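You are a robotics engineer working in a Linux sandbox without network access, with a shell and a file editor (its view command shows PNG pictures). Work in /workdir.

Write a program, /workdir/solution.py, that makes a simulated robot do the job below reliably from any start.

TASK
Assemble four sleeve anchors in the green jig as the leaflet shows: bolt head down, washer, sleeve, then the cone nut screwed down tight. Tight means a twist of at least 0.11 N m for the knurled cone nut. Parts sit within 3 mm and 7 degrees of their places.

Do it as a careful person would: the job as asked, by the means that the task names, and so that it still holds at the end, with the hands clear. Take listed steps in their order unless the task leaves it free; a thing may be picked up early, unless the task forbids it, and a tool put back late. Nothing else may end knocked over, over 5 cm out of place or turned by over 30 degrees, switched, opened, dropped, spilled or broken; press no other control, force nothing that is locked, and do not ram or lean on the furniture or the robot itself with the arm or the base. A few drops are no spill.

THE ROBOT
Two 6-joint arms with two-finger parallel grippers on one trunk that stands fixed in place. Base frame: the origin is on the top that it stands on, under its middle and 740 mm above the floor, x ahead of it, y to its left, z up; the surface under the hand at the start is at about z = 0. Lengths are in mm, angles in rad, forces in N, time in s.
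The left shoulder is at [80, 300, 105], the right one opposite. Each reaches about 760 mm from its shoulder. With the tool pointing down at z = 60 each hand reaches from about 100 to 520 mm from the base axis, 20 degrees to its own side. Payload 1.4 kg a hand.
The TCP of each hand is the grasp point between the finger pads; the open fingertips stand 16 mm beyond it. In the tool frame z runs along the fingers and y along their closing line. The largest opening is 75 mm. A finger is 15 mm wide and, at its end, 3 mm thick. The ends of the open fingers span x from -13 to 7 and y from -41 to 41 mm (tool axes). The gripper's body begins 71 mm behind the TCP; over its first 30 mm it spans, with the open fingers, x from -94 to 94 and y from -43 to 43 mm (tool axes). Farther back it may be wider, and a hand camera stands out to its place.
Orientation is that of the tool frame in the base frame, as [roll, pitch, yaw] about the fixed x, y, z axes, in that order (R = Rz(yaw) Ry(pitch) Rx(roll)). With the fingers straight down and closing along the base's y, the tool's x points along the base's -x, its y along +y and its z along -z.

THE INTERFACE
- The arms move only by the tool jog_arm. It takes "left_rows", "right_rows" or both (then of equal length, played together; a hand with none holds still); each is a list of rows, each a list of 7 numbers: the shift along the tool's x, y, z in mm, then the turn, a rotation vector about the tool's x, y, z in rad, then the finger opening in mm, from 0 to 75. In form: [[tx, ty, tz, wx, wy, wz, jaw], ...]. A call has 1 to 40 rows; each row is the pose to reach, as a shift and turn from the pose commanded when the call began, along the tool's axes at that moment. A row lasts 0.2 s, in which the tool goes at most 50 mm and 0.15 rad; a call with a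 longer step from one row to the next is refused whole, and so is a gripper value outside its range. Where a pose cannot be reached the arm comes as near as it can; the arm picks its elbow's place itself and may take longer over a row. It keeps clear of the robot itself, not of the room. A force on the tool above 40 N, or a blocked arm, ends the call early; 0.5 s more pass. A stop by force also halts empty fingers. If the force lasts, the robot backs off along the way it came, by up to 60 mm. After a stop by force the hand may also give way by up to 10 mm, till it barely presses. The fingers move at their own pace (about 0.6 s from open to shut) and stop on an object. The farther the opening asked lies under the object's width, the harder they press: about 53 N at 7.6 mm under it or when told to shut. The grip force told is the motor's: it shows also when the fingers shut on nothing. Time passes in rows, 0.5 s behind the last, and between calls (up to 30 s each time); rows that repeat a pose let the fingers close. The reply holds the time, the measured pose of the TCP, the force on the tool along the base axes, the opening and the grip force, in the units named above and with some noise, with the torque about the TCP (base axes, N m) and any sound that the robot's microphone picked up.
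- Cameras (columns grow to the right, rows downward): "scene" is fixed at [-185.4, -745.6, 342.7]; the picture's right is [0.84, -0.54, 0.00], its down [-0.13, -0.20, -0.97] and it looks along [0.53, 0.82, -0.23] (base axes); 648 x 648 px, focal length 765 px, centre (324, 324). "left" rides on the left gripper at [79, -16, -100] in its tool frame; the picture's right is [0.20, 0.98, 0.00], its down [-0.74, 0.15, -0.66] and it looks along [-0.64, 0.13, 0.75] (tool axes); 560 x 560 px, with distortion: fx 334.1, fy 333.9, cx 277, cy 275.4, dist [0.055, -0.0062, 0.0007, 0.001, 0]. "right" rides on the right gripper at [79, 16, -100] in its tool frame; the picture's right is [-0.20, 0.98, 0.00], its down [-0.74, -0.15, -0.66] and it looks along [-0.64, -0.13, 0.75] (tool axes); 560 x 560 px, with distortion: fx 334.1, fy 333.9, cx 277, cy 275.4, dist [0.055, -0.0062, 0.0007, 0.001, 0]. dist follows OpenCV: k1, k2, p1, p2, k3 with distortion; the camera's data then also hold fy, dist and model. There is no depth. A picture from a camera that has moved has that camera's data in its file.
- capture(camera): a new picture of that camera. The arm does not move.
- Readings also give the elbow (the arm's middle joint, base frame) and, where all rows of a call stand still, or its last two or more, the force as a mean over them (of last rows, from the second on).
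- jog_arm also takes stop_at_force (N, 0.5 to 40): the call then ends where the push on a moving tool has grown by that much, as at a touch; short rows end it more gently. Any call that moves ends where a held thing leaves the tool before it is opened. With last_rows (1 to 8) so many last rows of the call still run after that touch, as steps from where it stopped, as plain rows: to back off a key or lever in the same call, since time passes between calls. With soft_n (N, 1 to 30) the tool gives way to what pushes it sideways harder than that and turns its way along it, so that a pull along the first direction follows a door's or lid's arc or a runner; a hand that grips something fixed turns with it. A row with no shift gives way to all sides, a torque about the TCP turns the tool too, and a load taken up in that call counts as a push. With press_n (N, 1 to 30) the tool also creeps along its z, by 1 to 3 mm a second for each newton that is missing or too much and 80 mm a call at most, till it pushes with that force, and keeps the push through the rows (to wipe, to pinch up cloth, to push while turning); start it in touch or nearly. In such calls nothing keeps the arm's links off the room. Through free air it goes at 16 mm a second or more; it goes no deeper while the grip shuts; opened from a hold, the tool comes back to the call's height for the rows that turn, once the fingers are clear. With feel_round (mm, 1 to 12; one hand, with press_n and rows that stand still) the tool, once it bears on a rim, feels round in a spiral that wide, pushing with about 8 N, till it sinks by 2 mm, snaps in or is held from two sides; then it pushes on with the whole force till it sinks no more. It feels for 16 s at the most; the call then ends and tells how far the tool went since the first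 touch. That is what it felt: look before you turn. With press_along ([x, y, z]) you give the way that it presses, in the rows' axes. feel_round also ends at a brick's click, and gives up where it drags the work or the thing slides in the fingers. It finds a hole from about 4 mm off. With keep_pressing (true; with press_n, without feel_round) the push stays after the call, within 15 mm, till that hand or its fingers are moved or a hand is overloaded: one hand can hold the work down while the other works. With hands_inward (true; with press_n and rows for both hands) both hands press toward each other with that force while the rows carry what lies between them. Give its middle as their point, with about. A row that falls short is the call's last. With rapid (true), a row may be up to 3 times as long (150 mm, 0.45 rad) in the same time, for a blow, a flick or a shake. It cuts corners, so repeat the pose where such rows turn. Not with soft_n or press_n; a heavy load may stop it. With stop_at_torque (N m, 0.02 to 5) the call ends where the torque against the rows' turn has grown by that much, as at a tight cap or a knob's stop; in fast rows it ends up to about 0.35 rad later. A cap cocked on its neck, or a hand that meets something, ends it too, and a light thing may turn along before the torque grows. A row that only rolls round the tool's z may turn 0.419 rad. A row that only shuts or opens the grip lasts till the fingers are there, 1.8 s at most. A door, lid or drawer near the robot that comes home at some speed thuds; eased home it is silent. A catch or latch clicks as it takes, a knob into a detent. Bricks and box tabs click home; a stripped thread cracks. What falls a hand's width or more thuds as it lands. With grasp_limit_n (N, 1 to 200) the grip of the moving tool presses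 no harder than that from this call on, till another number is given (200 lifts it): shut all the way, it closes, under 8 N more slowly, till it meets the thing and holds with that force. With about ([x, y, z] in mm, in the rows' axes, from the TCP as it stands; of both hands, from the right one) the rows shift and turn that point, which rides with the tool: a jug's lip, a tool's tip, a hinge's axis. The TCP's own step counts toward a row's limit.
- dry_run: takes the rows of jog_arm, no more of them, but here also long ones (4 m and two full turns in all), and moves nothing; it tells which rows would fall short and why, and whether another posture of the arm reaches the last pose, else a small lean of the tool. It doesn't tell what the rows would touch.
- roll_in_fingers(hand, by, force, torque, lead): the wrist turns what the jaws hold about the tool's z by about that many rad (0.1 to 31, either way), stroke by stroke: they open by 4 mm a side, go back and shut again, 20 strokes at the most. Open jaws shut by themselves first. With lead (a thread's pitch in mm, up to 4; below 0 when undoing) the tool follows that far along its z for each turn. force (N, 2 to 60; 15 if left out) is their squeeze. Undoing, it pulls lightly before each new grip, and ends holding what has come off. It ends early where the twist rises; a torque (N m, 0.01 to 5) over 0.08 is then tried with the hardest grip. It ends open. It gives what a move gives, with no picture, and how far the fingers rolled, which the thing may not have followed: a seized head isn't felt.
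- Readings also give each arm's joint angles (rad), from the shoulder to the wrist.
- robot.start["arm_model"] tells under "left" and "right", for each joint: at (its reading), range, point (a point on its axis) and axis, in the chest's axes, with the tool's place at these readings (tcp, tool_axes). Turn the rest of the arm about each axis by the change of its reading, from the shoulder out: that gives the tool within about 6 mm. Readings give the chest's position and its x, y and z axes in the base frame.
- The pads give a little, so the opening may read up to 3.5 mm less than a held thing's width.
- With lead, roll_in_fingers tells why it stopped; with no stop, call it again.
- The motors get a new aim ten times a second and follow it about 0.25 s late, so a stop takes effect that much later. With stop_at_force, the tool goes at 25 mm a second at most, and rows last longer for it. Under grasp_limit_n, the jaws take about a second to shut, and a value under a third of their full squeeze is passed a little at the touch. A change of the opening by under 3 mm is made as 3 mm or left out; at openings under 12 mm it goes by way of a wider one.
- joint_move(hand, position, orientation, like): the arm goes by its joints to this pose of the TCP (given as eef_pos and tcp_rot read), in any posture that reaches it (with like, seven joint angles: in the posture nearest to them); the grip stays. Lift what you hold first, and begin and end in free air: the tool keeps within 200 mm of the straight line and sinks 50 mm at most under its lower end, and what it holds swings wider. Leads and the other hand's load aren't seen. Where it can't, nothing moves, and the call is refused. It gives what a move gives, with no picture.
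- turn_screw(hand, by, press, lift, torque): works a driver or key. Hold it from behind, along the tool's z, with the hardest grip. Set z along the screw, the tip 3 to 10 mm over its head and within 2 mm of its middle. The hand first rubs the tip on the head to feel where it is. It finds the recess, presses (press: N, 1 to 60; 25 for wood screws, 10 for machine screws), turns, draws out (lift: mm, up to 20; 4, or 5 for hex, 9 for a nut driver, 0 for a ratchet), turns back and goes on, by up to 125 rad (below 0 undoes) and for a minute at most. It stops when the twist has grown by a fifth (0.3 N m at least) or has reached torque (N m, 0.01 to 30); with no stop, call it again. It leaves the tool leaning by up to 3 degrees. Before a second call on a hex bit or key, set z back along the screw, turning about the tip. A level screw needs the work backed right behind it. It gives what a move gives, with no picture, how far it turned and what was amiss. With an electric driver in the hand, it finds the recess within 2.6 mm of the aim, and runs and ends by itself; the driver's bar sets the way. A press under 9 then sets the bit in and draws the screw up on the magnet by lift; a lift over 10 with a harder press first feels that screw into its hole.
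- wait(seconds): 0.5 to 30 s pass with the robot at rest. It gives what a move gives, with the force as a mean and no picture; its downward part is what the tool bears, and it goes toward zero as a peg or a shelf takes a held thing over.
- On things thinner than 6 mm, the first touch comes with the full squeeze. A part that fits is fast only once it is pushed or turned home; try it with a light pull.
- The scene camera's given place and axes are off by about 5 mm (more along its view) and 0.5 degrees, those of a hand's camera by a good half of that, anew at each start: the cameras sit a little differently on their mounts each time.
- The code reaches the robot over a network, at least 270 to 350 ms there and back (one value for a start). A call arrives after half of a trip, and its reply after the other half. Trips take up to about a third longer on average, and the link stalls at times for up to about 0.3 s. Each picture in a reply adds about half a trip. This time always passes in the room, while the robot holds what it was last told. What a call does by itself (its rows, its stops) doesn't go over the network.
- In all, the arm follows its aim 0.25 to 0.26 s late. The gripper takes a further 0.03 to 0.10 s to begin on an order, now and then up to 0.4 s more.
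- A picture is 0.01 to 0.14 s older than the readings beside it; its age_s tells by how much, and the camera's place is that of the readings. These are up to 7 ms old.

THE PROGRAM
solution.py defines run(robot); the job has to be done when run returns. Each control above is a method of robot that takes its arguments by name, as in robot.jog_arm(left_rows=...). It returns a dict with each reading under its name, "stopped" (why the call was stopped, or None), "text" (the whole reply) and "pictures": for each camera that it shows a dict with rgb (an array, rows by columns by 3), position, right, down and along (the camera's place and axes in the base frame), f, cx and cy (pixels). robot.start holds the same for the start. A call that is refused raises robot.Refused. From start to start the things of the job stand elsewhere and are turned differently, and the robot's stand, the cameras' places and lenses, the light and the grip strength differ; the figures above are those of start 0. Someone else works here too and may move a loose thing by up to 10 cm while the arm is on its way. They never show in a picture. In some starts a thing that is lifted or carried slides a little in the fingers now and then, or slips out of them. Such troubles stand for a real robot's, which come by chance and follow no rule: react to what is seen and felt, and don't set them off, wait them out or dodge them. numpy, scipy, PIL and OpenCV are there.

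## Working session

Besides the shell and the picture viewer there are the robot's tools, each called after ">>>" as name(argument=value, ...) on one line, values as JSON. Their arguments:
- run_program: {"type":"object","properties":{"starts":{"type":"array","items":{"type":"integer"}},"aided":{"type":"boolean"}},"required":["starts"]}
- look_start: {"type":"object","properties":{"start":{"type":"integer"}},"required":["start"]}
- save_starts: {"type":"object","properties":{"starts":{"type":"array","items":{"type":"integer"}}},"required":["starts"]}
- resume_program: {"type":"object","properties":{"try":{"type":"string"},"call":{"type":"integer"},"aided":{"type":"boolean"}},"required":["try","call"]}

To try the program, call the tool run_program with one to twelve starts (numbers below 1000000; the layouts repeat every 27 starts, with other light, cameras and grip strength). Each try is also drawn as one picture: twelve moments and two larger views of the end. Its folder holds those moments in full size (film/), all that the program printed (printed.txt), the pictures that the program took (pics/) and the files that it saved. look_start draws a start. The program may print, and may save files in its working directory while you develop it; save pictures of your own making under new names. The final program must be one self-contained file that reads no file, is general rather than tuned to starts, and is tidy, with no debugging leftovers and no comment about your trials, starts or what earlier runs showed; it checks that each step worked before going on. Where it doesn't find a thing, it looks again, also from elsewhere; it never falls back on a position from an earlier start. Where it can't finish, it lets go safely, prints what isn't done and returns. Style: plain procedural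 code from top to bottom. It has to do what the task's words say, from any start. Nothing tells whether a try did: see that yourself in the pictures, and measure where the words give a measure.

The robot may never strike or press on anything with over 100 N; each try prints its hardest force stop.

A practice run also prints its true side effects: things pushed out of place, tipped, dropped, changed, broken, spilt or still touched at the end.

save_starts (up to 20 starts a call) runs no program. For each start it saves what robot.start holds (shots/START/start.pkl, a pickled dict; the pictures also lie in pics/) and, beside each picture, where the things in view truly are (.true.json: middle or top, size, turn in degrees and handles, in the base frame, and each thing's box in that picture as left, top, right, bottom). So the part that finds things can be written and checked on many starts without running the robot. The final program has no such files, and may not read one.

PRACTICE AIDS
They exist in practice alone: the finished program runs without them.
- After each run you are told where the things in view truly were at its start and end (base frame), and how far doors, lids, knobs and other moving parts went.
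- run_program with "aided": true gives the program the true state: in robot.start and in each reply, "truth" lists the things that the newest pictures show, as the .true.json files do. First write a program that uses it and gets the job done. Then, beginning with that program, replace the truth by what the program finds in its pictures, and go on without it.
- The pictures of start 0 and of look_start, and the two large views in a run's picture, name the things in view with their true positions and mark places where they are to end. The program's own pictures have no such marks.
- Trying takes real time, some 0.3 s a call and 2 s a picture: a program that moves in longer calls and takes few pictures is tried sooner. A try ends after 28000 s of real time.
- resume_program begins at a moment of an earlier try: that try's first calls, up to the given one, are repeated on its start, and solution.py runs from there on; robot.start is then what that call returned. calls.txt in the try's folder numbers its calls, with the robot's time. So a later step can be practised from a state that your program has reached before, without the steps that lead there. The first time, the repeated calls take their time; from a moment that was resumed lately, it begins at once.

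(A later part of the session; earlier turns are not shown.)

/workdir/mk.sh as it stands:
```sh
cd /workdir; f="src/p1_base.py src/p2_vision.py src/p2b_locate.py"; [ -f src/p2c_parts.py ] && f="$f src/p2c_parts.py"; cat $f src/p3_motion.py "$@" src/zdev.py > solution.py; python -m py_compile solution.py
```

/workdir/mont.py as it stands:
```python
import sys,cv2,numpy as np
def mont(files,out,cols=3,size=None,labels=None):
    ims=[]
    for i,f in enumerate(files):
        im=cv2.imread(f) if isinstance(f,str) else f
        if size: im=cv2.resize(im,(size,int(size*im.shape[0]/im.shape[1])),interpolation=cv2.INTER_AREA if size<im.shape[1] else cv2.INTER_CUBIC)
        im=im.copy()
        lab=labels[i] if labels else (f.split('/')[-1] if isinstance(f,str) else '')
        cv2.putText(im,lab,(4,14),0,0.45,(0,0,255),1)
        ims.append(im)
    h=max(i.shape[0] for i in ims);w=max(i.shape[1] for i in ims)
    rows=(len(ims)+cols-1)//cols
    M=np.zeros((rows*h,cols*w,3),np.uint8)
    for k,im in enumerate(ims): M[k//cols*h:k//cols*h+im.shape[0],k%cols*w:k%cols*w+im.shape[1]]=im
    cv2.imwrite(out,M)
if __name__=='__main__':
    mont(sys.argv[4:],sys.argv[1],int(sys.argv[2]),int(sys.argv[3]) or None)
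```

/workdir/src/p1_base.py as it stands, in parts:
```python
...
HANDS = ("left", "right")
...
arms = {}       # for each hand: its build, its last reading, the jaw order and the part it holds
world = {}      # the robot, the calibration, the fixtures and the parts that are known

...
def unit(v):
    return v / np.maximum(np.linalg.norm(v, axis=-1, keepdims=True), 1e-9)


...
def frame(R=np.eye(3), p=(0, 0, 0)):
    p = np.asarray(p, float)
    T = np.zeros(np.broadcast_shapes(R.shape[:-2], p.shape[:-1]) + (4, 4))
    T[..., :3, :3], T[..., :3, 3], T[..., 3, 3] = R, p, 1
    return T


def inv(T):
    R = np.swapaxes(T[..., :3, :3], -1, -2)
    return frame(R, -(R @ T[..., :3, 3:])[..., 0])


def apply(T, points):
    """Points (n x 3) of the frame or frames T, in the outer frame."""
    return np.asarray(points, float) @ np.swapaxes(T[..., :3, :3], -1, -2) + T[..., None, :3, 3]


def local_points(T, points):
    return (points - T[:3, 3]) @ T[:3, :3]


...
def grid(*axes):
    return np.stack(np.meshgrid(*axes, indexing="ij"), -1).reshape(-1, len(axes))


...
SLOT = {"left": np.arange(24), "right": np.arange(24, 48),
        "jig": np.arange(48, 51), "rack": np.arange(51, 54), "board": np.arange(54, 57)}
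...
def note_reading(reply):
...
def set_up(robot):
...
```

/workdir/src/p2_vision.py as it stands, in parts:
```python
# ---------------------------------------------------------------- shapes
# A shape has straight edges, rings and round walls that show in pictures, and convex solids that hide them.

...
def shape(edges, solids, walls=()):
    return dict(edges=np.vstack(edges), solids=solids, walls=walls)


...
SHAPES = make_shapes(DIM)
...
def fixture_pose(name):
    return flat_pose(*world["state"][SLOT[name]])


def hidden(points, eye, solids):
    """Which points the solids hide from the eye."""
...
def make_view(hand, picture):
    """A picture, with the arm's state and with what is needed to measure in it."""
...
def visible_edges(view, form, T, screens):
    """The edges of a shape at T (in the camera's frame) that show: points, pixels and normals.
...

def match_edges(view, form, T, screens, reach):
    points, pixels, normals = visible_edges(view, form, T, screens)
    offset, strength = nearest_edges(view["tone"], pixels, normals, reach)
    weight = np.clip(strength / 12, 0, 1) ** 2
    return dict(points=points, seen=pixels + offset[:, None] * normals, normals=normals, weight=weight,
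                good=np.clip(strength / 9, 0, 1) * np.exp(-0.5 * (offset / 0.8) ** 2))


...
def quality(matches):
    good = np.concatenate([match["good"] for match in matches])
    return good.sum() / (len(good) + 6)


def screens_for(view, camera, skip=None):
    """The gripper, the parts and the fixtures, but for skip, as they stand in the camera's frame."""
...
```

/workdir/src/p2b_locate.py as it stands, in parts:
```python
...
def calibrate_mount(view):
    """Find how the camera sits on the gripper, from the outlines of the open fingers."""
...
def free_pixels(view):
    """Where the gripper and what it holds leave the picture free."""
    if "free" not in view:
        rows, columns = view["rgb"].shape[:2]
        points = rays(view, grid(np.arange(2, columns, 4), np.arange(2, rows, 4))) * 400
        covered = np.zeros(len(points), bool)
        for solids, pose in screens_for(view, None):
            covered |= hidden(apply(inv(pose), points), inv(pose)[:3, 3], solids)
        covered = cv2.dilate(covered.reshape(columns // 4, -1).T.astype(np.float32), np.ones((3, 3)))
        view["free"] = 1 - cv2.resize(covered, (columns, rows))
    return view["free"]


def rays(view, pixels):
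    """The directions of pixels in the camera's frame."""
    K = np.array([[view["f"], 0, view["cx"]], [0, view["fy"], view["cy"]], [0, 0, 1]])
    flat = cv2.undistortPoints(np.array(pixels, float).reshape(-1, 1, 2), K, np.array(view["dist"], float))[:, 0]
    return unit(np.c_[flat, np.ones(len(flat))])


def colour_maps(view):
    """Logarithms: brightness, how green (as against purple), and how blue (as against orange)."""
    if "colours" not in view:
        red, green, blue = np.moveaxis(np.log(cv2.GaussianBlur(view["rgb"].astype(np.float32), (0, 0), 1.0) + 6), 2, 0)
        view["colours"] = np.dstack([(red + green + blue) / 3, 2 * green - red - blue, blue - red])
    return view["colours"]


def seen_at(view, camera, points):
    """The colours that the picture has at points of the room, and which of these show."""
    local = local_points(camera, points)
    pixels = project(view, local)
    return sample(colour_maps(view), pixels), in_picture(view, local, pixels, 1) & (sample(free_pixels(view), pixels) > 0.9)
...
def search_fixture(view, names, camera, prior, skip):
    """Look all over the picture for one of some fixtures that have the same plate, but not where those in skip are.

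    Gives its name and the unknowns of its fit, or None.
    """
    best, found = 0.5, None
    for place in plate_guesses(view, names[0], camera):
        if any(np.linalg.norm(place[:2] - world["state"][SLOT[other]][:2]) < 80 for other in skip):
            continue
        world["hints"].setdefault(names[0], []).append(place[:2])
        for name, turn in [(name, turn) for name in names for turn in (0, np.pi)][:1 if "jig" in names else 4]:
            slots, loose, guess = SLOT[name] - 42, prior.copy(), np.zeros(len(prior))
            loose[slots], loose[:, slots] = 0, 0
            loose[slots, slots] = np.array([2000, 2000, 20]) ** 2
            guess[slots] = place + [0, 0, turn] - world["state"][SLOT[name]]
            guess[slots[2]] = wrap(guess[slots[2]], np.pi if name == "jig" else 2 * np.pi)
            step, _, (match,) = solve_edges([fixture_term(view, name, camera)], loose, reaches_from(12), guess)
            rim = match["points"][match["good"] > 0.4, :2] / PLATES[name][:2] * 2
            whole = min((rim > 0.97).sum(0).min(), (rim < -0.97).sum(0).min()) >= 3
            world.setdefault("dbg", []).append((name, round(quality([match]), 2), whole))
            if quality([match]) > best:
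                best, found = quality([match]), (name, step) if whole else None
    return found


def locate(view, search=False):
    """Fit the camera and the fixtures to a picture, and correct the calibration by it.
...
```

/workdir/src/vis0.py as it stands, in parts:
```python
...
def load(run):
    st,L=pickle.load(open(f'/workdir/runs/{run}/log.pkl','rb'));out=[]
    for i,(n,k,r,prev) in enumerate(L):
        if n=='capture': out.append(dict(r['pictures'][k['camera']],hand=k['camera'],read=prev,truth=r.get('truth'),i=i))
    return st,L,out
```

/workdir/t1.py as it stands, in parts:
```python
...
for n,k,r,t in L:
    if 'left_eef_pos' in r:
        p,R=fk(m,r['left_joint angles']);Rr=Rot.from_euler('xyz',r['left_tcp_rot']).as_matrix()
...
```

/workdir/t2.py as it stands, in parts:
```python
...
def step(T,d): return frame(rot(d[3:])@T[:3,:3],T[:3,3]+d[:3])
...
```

View /workdir/v/a.png

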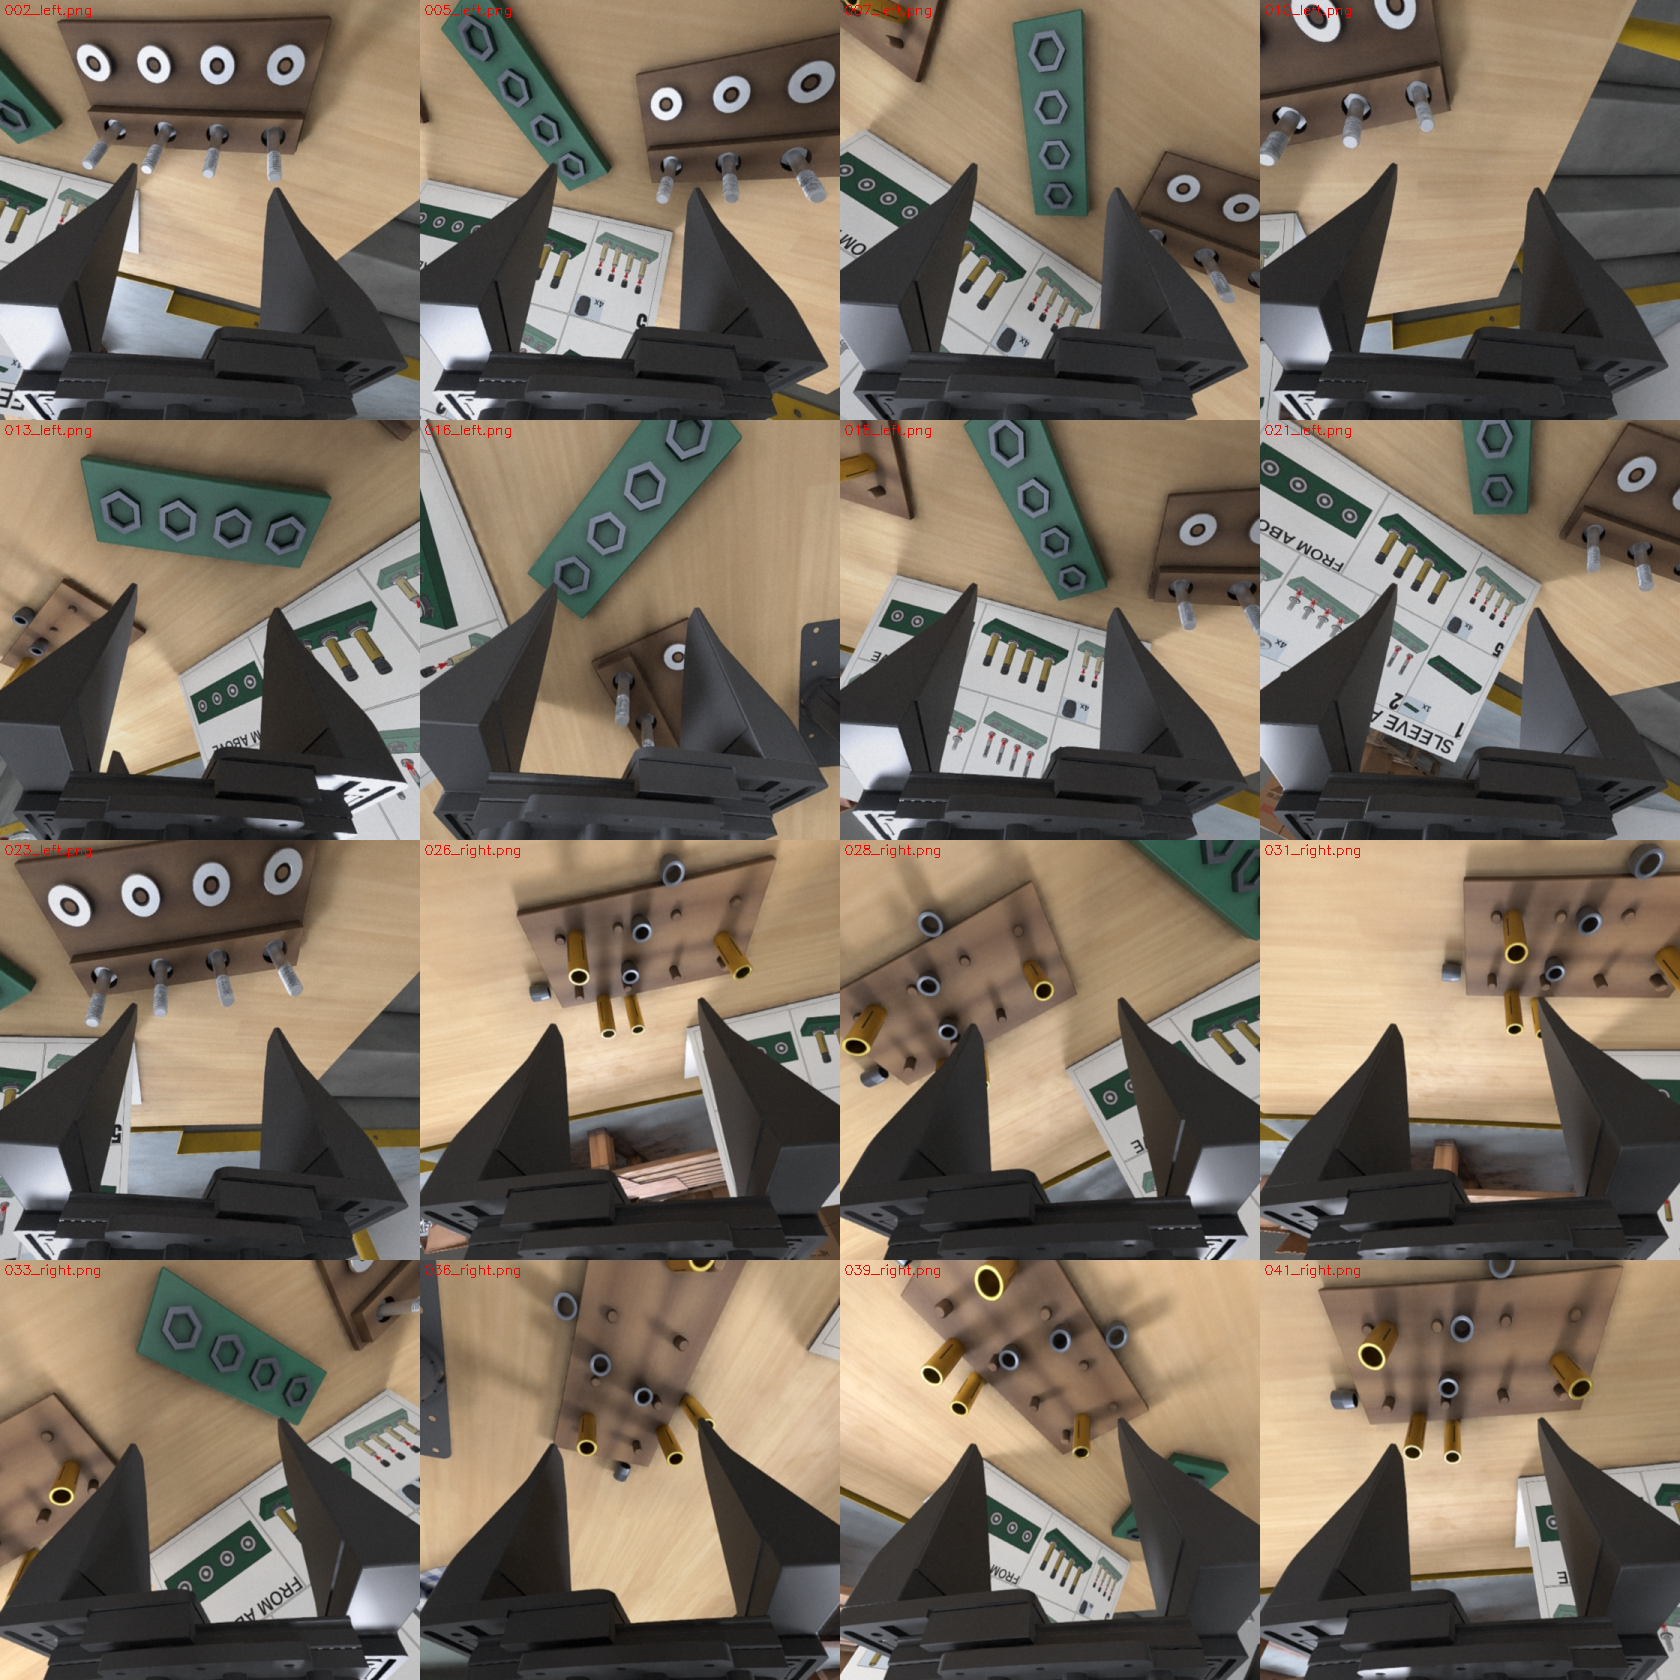

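```bash
cd /workdir && cat > dev.py <<'EOF'
import pickle,types,sys,time,glob,copy,os,json
for _f in ['p1_base','p2_vision','p2b_locate','p2c_parts','p3_motion','p4_handle','p5_task']:
    try: _s=open(f'/workdir/src/{_f}.py').read()
    except FileNotFoundError: continue
    exec(compile(_s,f'/workdir/src/{_f}.py','exec'))
from mont import mont
np.set_printoptions(precision=2,suppress=True,linewidth=190)
def say(*a): pass
def rgb_of(run,i,cam): return cv2.imread(f'/workdir/runs/{run}/pics/{i:03d}_{cam}.png')[...,::-1].copy()
def load(run):
    """start (with rgb), log, captures, final world"""
    st,L,W=pickle.load(open(f'/workdir/runs/{run}/log.pkl','rb'))[:3];out=[]
    for c in st['pictures']:
        if os.path.exists(f'/workdir/runs/{run}/pics/000_{c}.png'): st['pictures'][c]['rgb']=rgb_of(run,0,c)
    prev=st
    for i,e in enumerate(L):
        if e['name']=='capture':
            c=e['args']['camera'];out.append(dict(e['reply']['pictures'][c],hand=c,read=prev,truth=e['reply'].get('truth'),i=i+1,snap=e['snap'],run=run))
        elif 'left_eef_pos' in e['reply']: prev=e['reply']
    return st,L,out,W
def pic(c): return dict(c,rgb=rgb_of(c['run'],c['i'],c['hand']))
def restore(c):
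    w,a=copy.deepcopy(c['snap']);world.clear();world.update(w);arms.clear();arms.update(a);return make_view(c['hand'],pic(c))
def truths(st,caps):
    T={}
    for tr in [st.get('truth')]+[c['truth'] for c in caps]:
        for t in tr or []: T.setdefault(t['name'],{})[tuple(t.get('middle',t.get('top')))]=t
    return T
def drawv(view,sets,zoom=2,box=None):
    im=cv2.resize(view['rgb'][...,::-1],None,fx=zoom,fy=zoom,interpolation=cv2.INTER_CUBIC)
    for uv,col in sets:
        for u in uv: cv2.circle(im,tuple(int(round(((x+.5)*zoom-.5)*8)) for x in u),6,col,-1,cv2.LINE_AA,3)
    if box is not None: im=im[max(box[1],0)*zoom:box[3]*zoom,max(box[0],0)*zoom:box[2]*zoom]
    return im
def overlay(view,zoom=2,box=(0,0,560,300)):
    sets=[];cam=view['pose']
    for n in world['found']: sets.append((visible_edges(view,SHAPES[n],inv(cam)@fixture_pose(n),screens_for(view,cam,n))[1],(0,0,255) if n in view.get('fixtures',[]) else (255,0,255)))
    for p in world['parts']:
        if p['pose'] is not None: sets.append((visible_edges(view,SHAPES[p['kind']],inv(cam)@p['pose'],screens_for(view,cam,p))[1],(255,0,0)))
    h=view['held']
    if h is not None: sets.append((visible_edges(view,SHAPES[h['kind']],inv(view['mount'])@h['grip'],screens_for(view,None,h))[1],(0,255,0)))
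    return drawv(view,sets,zoom,box)
def tile(ims,cols,out):
    h=max(i.shape[0] for i in ims);w=max(i.shape[1] for i in ims);M=np.zeros((h*((len(ims)+cols-1)//cols),w*cols,3),np.uint8)
    for k,i in enumerate(ims): M[k//cols*h:k//cols*h+i.shape[0],k%cols*w:k%cols*w+i.shape[1]]=i
    cv2.imwrite(out,M)
def label(im,s): cv2.putText(im,str(s),(4,16),0,.55,(0,0,255),1,cv2.LINE_AA);return im
EOF
python - <<'EOF'
exec(open('/workdir/dev.py').read())
st,L,caps,W=load('009_start5')
for t in caps[9]['truth'][:4]: print(t)
print(set(t['name'] for c in caps for t in c['truth']))
print([t for c in caps for t in c['truth'] if 'board' in t['name'] or 'leaf' in t['name']][:5])
EOF
```

```text
{'name': 'anchor jig', 'centre': [265.0, 60.0, 14.0], 'size': [210.0, 70.0, 28.0], 'yaw': 38.0, 'tilt': 0, 'foot_top_z': [0.0, 28.0]}
{'name': 'hex bolt', 'centre': [245.0, 390.0, 52.0], 'size': [19.0, 22.0, 80.0], 'yaw': -73.0, 'tilt': 0, 'foot_top_z': [12.0, 92.0]}
{'name': 'broad washer', 'centre': [184.0, 372.0, 23.0], 'size': [30.0, 29.0, 4.0], 'yaw': -73.0, 'tilt': 0, 'foot_top_z': [21.0, 25.0]}
{'name': 'anchor sleeve', 'centre': [265.0, -150.0, 41.0], 'size': [18.0, 17.0, 58.0], 'yaw': 77.0, 'tilt': 0, 'foot_top_z': [12.0, 70.0]}
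{'anchor jig', 'broad washer', 'anchor sleeve', 'hex bolt', 'knurled cone nut'}
[]
```

```bash
cd /workdir && python - <<'EOF'
import re
s=open('src/p2_vision.py').read()
s=s.replace('''def match_edges(view, form, T, screens, reach):
    points, pixels, normals = visible_edges(view, form, T, screens)
''','''def rays(view, pixels):
    """The directions of pixels in the camera's frame."""
    K = np.array([[view["f"], 0, view["cx"]], [0, view["fy"], view["cy"]], [0, 0, 1]])
    flat = cv2.undistortPoints(np.array(pixels, float).reshape(-1, 1, 2), K, np.array(view["dist"], float))[:, 0]
    return unit(np.c_[flat, np.ones(len(flat))])


def covers(view, solids, T, pixels):
    """Which pixels the solids at T (in the camera's frame) cover."""
    return hidden(local_points(T, rays(view, pixels) * 2000), inv(T)[:3, 3], solids)


def match_edges(view, form, T, screens, reach):
    """Pair a shape's edges with the picture's. From afar only its outline is paired, which can't be mistaken."""
    points, pixels, normals = visible_edges(view, form, T, screens)
    if reach > 3.5 and len(points):
        outer = ~(covers(view, form["solids"], T, pixels + 1.5 * normals) & covers(view, form["solids"], T, pixels - 1.5 * normals))
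        points, pixels, normals = points[outer], pixels[outer], normals[outer]
''')
open('src/p2_vision.py','w').write(s)
s=open('src/p2b_locate.py').read()
a=s.index('def rays(view');b=s.index('def colour_maps')
s=s[:a]+s[b:]
s=s.replace('''        points = rays(view, grid(np.arange(2, columns, 4), np.arange(2, rows, 4))) * 400
        covered = np.zeros(len(points), bool)
        for solids, pose in screens_for(view, None):
            covered |= hidden(apply(inv(pose), points), inv(pose)[:3, 3], solids)
''','''        pixels = grid(np.arange(2, columns, 4), np.arange(2, rows, 4))
        covered = np.any([covers(view, solids, pose, pixels) for solids, pose in screens_for(view, None)], 0)
''')
s=s.replace('''            whole = min((rim > 0.97).sum(0).min(), (rim < -0.97).sum(0).min()) >= 3
            world.setdefault("dbg", []).append((name, round(quality([match]), 2), whole))
''','''            sides = np.r_[(rim > 0.97).sum(0), (rim < -0.97).sum(0)]
            whole = (sides >= 4).sum() >= 3
            world.setdefault("dbg", []).append((name, round(quality([match]), 2), sides, world["state"][SLOT[name]] + step[slots]))
''')
open('src/p2b_locate.py','w').write(s)
EOF
cat > t12.py <<'EOF'
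exec(open('/workdir/dev.py').read())
def fix_truth(st,caps):
    T={}
    for tr in [st.get('truth')]+[c['truth'] for c in caps]:
        for t in tr or []: T.setdefault(t['name'],{})[tuple(t['centre'])]=t
    return T
for run in sys.argv[1:]:
    st,L,caps,W=load(run);T=fix_truth(st,caps)
    set_up(types.SimpleNamespace(start=st))
    for h in HANDS: calibrate_mount(make_view(h,st['pictures'][h]))
    j=list(T['anchor jig'].values())[0];r=np.mean([t['centre'] for n in('hex bolt','broad washer') for t in T[n].values()],0)
    print(run,'jig',j['centre'],j['yaw'],'rack',r,list(T['hex bolt'].values())[0]['yaw'])
    for c in caps:
        note_reading(c['read']);v=make_view(c['hand'],pic(c));t=time.time();locate(v,True)
        d=[(a[0]+'%.2f'%b,''.join(str(min(x,9)) for x in s)) for a,b,s,p in world.pop('dbg',[]) if b>.45]
        print(' ',c['i'],c['hand'][0],v['fixtures'],'missed',v['missed'],' '.join(a+':'+b for a,b in d),'%.1fs'%(time.time()-t))
    print('  state',world['state'][48:]*([1,1,57.3]*3))
EOF
(python t12.py 009_start5 009_start6 > /tmp/a.txt &  python t12.py 009_start8 009_start22 > /tmp/b.txt; wait); cat /tmp/a.txt /tmp/b.txt
```

```text
009_start5 jig [265.0, 60.0, 14.0] 38.0 rack [239.12 298.88  37.5 ] -73.0
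  2 l ['rack'] missed [] r0.87:9099 b0.55:9999 b0.55:7999 0.8s
009_start8 jig [235.0, 225.0, 14.0] -90.0 rack [279.62 497.88  37.5 ] -98.0
  2 l ['jig'] missed [] j0.90:9969 r0.51:9119 b0.51:5997 b0.50:9729 1.0s[ WARN:0@1.163] global loadsave.cpp:275 findDecoder imread_('/workdir/runs/009_start5/pics/004_left.png'): can't open/read file: check file path/integrity
Traceback (most recent call last):
  File "/workdir/t12.py", line 14, in <module>
    note_reading(c['read']);v=make_view(c['hand'],pic(c));t=time.time();locate(v,True)
                                                  ~~~^^^
  File "<string>", line 21, in pic
  File "<string>", line 9, in rgb_of
TypeError: 'NoneType' object is not subscriptable
[ WARN:0@1.371] global loadsave.cpp:275 findDecoder imread_('/workdir/runs/009_start8/pics/004_left.png'): can't open/read file: check file path/integrity
Traceback (most recent call last):
  File "/workdir/t12.py", line 14, in <module>
    note_reading(c['read']);v=make_view(c['hand'],pic(c));t=time.time();locate(v,True)
                                                  ~~~^^^
  File "<string>", line 21, in pic
  File "<string>", line 9, in rgb_of
TypeError: 'NoneType' object is not subscriptable
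```

```bash
cd /workdir && head -12 runs/009_start5/calls.txt | cut -c1-150; python - <<'EOF'
s=open('/workdir/dev.py').read()
s=s.replace('''    prev=st
''','''    prev=st;names=sorted(int(os.path.basename(f)[:3]) if os.path.basename(f)[3]=='_' else int(os.path.basename(f)[:4]) for f in glob.glob(f'/workdir/runs/{run}/pics/*.png'));names=[n for n in names if n>0]
''').replace("i=i+1,snap","i=names[len(out)],call=i+1,snap")
s=s.replace("T.setdefault(t['name'],{})[tuple(t.get('middle',t.get('top')))]=t","T.setdefault(t['name'],{})[tuple(t['centre'])]=t")
open('/workdir/dev.py','w').write(s)
EOF
(python t12.py 009_start5 009_start6 > /tmp/a.txt &  python t12.py 009_start8 009_start22 > /tmp/b.txt; wait); cat /tmp/a.txt /tmp/b.txt
```

```text
1 2.5 s jog_arm
2 2.8 s capture
3 6.0 s jog_arm
4 6.3 s capture
5 9.9 s jog_arm
6 10.2 s capture
7 14.8 s jog_arm
8 15.1 s capture
9 19.8 s jog_arm
10 20.1 s capture
11 25.7 s jog_arm
12 26.0 s capture
009_start5 jig [265.0, 60.0, 14.0] 38.0 rack [239.12 298.88  37.5 ] -73.0
  2 l ['rack'] missed [] r0.87:9099 b0.55:9999 b0.55:7999 0.9s
  5 l ['jig'] missed ['rack'] j0.90:9979 r0.82:9009 b0.60:0990 b0.56:9009 1.0s
  7 l [] missed ['jig', 'rack'] j0.47:9990 r0.83:9009 b0.68:0990 b0.67:9009 b0.50:0299 b0.56:9902 0.9s
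  10 l [] missed ['rack'] r0.62:0990 b0.54:9009 b0.55:0990 0.9s
  13 l ['jig'] missed [] j0.85:9999 0.7s
  16 l ['jig', 'rack'] missed []  0.4s
  18 l ['jig', 'rack'] missed []  0.4s
  21 l ['jig', 'rack'] missed []  0.4s
  23 l ['rack'] missed []  0.7s
  26 r ['board'] missed [] b0.61:9999 b0.80:9999 1.1s
  28 r ['board'] missed ['jig'] r0.50:0099 b0.50:9999 b0.60:9999 1.1s
  31 r ['board'] missed []  0.7s
  33 r ['board', 'jig'] missed ['rack'] j0.79:9999 0.9s
  36 r ['board'] missed []  0.7s
  39 r ['jig', 'board'] missed []  0.4s
  41 r ['board'] missed []  0.7s
  44 r ['jig', 'board'] missed []  0.4s
  47 r ['jig', 'rack'] missed []  0.4s
  49 r ['jig', 'rack', 'board'] missed []  0.1s
  52 r ['jig', 'board'] missed []  0.4s
  54 r ['board'] missed []  0.7s
  state [ 260.09   61.22   38.66  232.62  300.24  -72.81  257.06 -229.06  -89.73]
009_start6 jig [247.0, 140.0, 14.0] -80.0 rack [239.75 395.5   37.5 ] -71.0
  2 l ['rack'] missed [] r0.90:9099 b0.62:9999 b0.59:9999 1.0s
  5 l ['jig'] missed ['rack'] j0.85:9969 r0.54:0999 r0.85:9109 b0.56:0099 b0.49:9900 r0.85:9109 b0.55:0099 b0.49:9900 0.9s
  7 l ['jig', 'board'] missed ['rack'] j0.82:9999 b0.50:9909 b0.51:0999 1.1s
  10 l ['rack'] missed []  0.6s
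  12 l ['jig'] missed ['board'] j0.89:9909 0.8s
  16 l ['jig', 'rack'] missed []  0.3s
  18 l ['jig', 'rack'] missed ['board']  0.4s
  21 l ['jig', 'rack'] missed ['board']  0.4s
  23 l ['rack'] missed []  0.6s
  26 r ['board'] missed [] r0.50:9009 b0.68:0999 b0.79:9909 1.0s
  28 r ['board'] missed ['jig'] j0.89:9909 j0.88:9909 r0.47:0999 b0.72:9999 b0.83:9999 1.3s
  31 r ['board'] missed []  0.7s
  33 r ['jig', 'board'] missed ['rack'] j0.86:9969 r0.50:0099 b0.68:9999 b0.80:9999 1.3s
  36 r ['board'] missed []  0.7s
  39 r ['board'] missed []  0.7s
  41 r ['board'] missed ['jig']  0.7s
  44 r ['board', 'jig'] missed [] j0.87:9909 0.8s
  47 r ['jig'] missed ['rack']  0.4s
  49 r ['jig', 'rack', 'board'] missed []  0.1s
  52 r ['board'] missed []  0.7s
  54 r ['board'] missed []  0.6s
  state [ 267.4   136.66  -80.7   257.85  395.59  -71.83  275.74 -133.35  -90.98]
009_start8 jig [235.0, 225.0, 14.0] -90.0 rack [279.62 497.88  37.5 ] -98.0
  2 l ['jig'] missed [] j0.90:9969 r0.51:9119 b0.51:5997 b0.50:9729 1.1s
  5 l ['jig', 'board'] missed [] j0.73:9999 b0.52:9909 b0.58:0999 b0.49:9905 b0.50:0599 1.0s
  7 l ['jig', 'board'] missed []  0.4s
  10 l ['jig', 'rack'] missed [] r0.78:9199 b0.49:9998 b0.47:9899 0.7s
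  12 l ['jig', 'board'] missed []  0.4s
  15 l ['jig', 'rack'] missed []  0.3s
  17 l ['jig', 'rack'] missed ['board']  0.4s
  20 l ['jig'] missed []  0.3s
  22 l ['jig', 'rack'] missed []  0.4s
  25 r ['board'] missed [] r0.57:0099 r0.54:9000 b0.69:0999 b0.78:9909 r0.59:9009 b0.59:0990 b0.61:9009 b0.54:0999 b0.56:9909 1.0s
  27 r ['board'] missed ['jig']  0.7s
  30 r [] missed ['board']  0.7s
  32 r ['board'] missed ['jig']  0.8s
  35 r ['board'] missed []  0.7s
  38 r ['board'] missed ['jig']  0.8s
  40 r ['board', 'jig'] missed [] j0.85:0899 0.8s
  43 r ['jig', 'rack', 'board'] missed []  0.1s
  45 r ['jig', 'board'] missed []  0.4s
  48 r ['jig', 'rack', 'board'] missed []  0.1s
  50 r ['board'] missed []  0.7s
  53 r ['board'] missed []  0.6s
  state [223.89 230.14  90.55 266.17 503.6  -97.82 251.34 -29.68 -89.41]
009_start22 jig [260.0, 146.0, 14.0] 49.0 rack [272.75 391.12  37.5 ] -72.0
  2 l ['jig'] missed [] j0.66:9909 1.1s
  5 l ['jig'] missed [] j0.83:9999 r0.58:5009 1.0s
  7 l ['jig'] missed []  0.4s
  10 l [] missed []  1.0s
  12 l ['jig'] missed []  0.4s
  16 l ['jig'] missed [] r0.73:9209 b0.51:0995 0.5s
  18 l ['jig'] missed [] r0.51:0993 r0.83:9109 0.6s
  21 l ['jig'] missed []  0.3s
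  24 l ['jig'] missed []  0.7s
  26 r ['board'] missed [] r0.49:0999 r0.52:9009 b0.65:0999 b0.76:9909 0.9s
  29 r ['board'] missed [] b0.64:9999 b0.75:9999 1.0s
  31 r ['board'] missed []  0.7s
  34 r ['board'] missed ['jig'] j0.85:9999 r0.50:0099 b0.58:9929 b0.64:2999 1.2s
  37 r ['board'] missed []  0.7s
  40 r ['board'] missed ['jig']  0.7s
  42 r ['board'] missed []  0.6s
  45 r ['board', 'jig'] missed [] j0.84:9999 0.7s
  47 r ['jig', 'board'] missed []  0.4s
  49 r ['jig', 'board'] missed []  0.4s
  52 r ['board'] missed []  0.7s
  55 r ['board'] missed []  0.7s
  state [ 251.9   148.82   49.      0.      0.      0.    251.07 -126.6   -89.98]
```

```bash
cd /workdir && python mont.py v/a.png 5 380 runs/009_start22/pics/0{02,10,16,24,29}_*.png runs/009_start8/pics/0{05,10,27,30,32}_*.png runs/009_start0/pics/002_*.png runs/009_start1/pics/002_*.png runs/009_start4/pics/002_*.png runs/009_start7/pics/002_*.png runs/009_start9/pics/002_*.png
```

```text
(no output)
```

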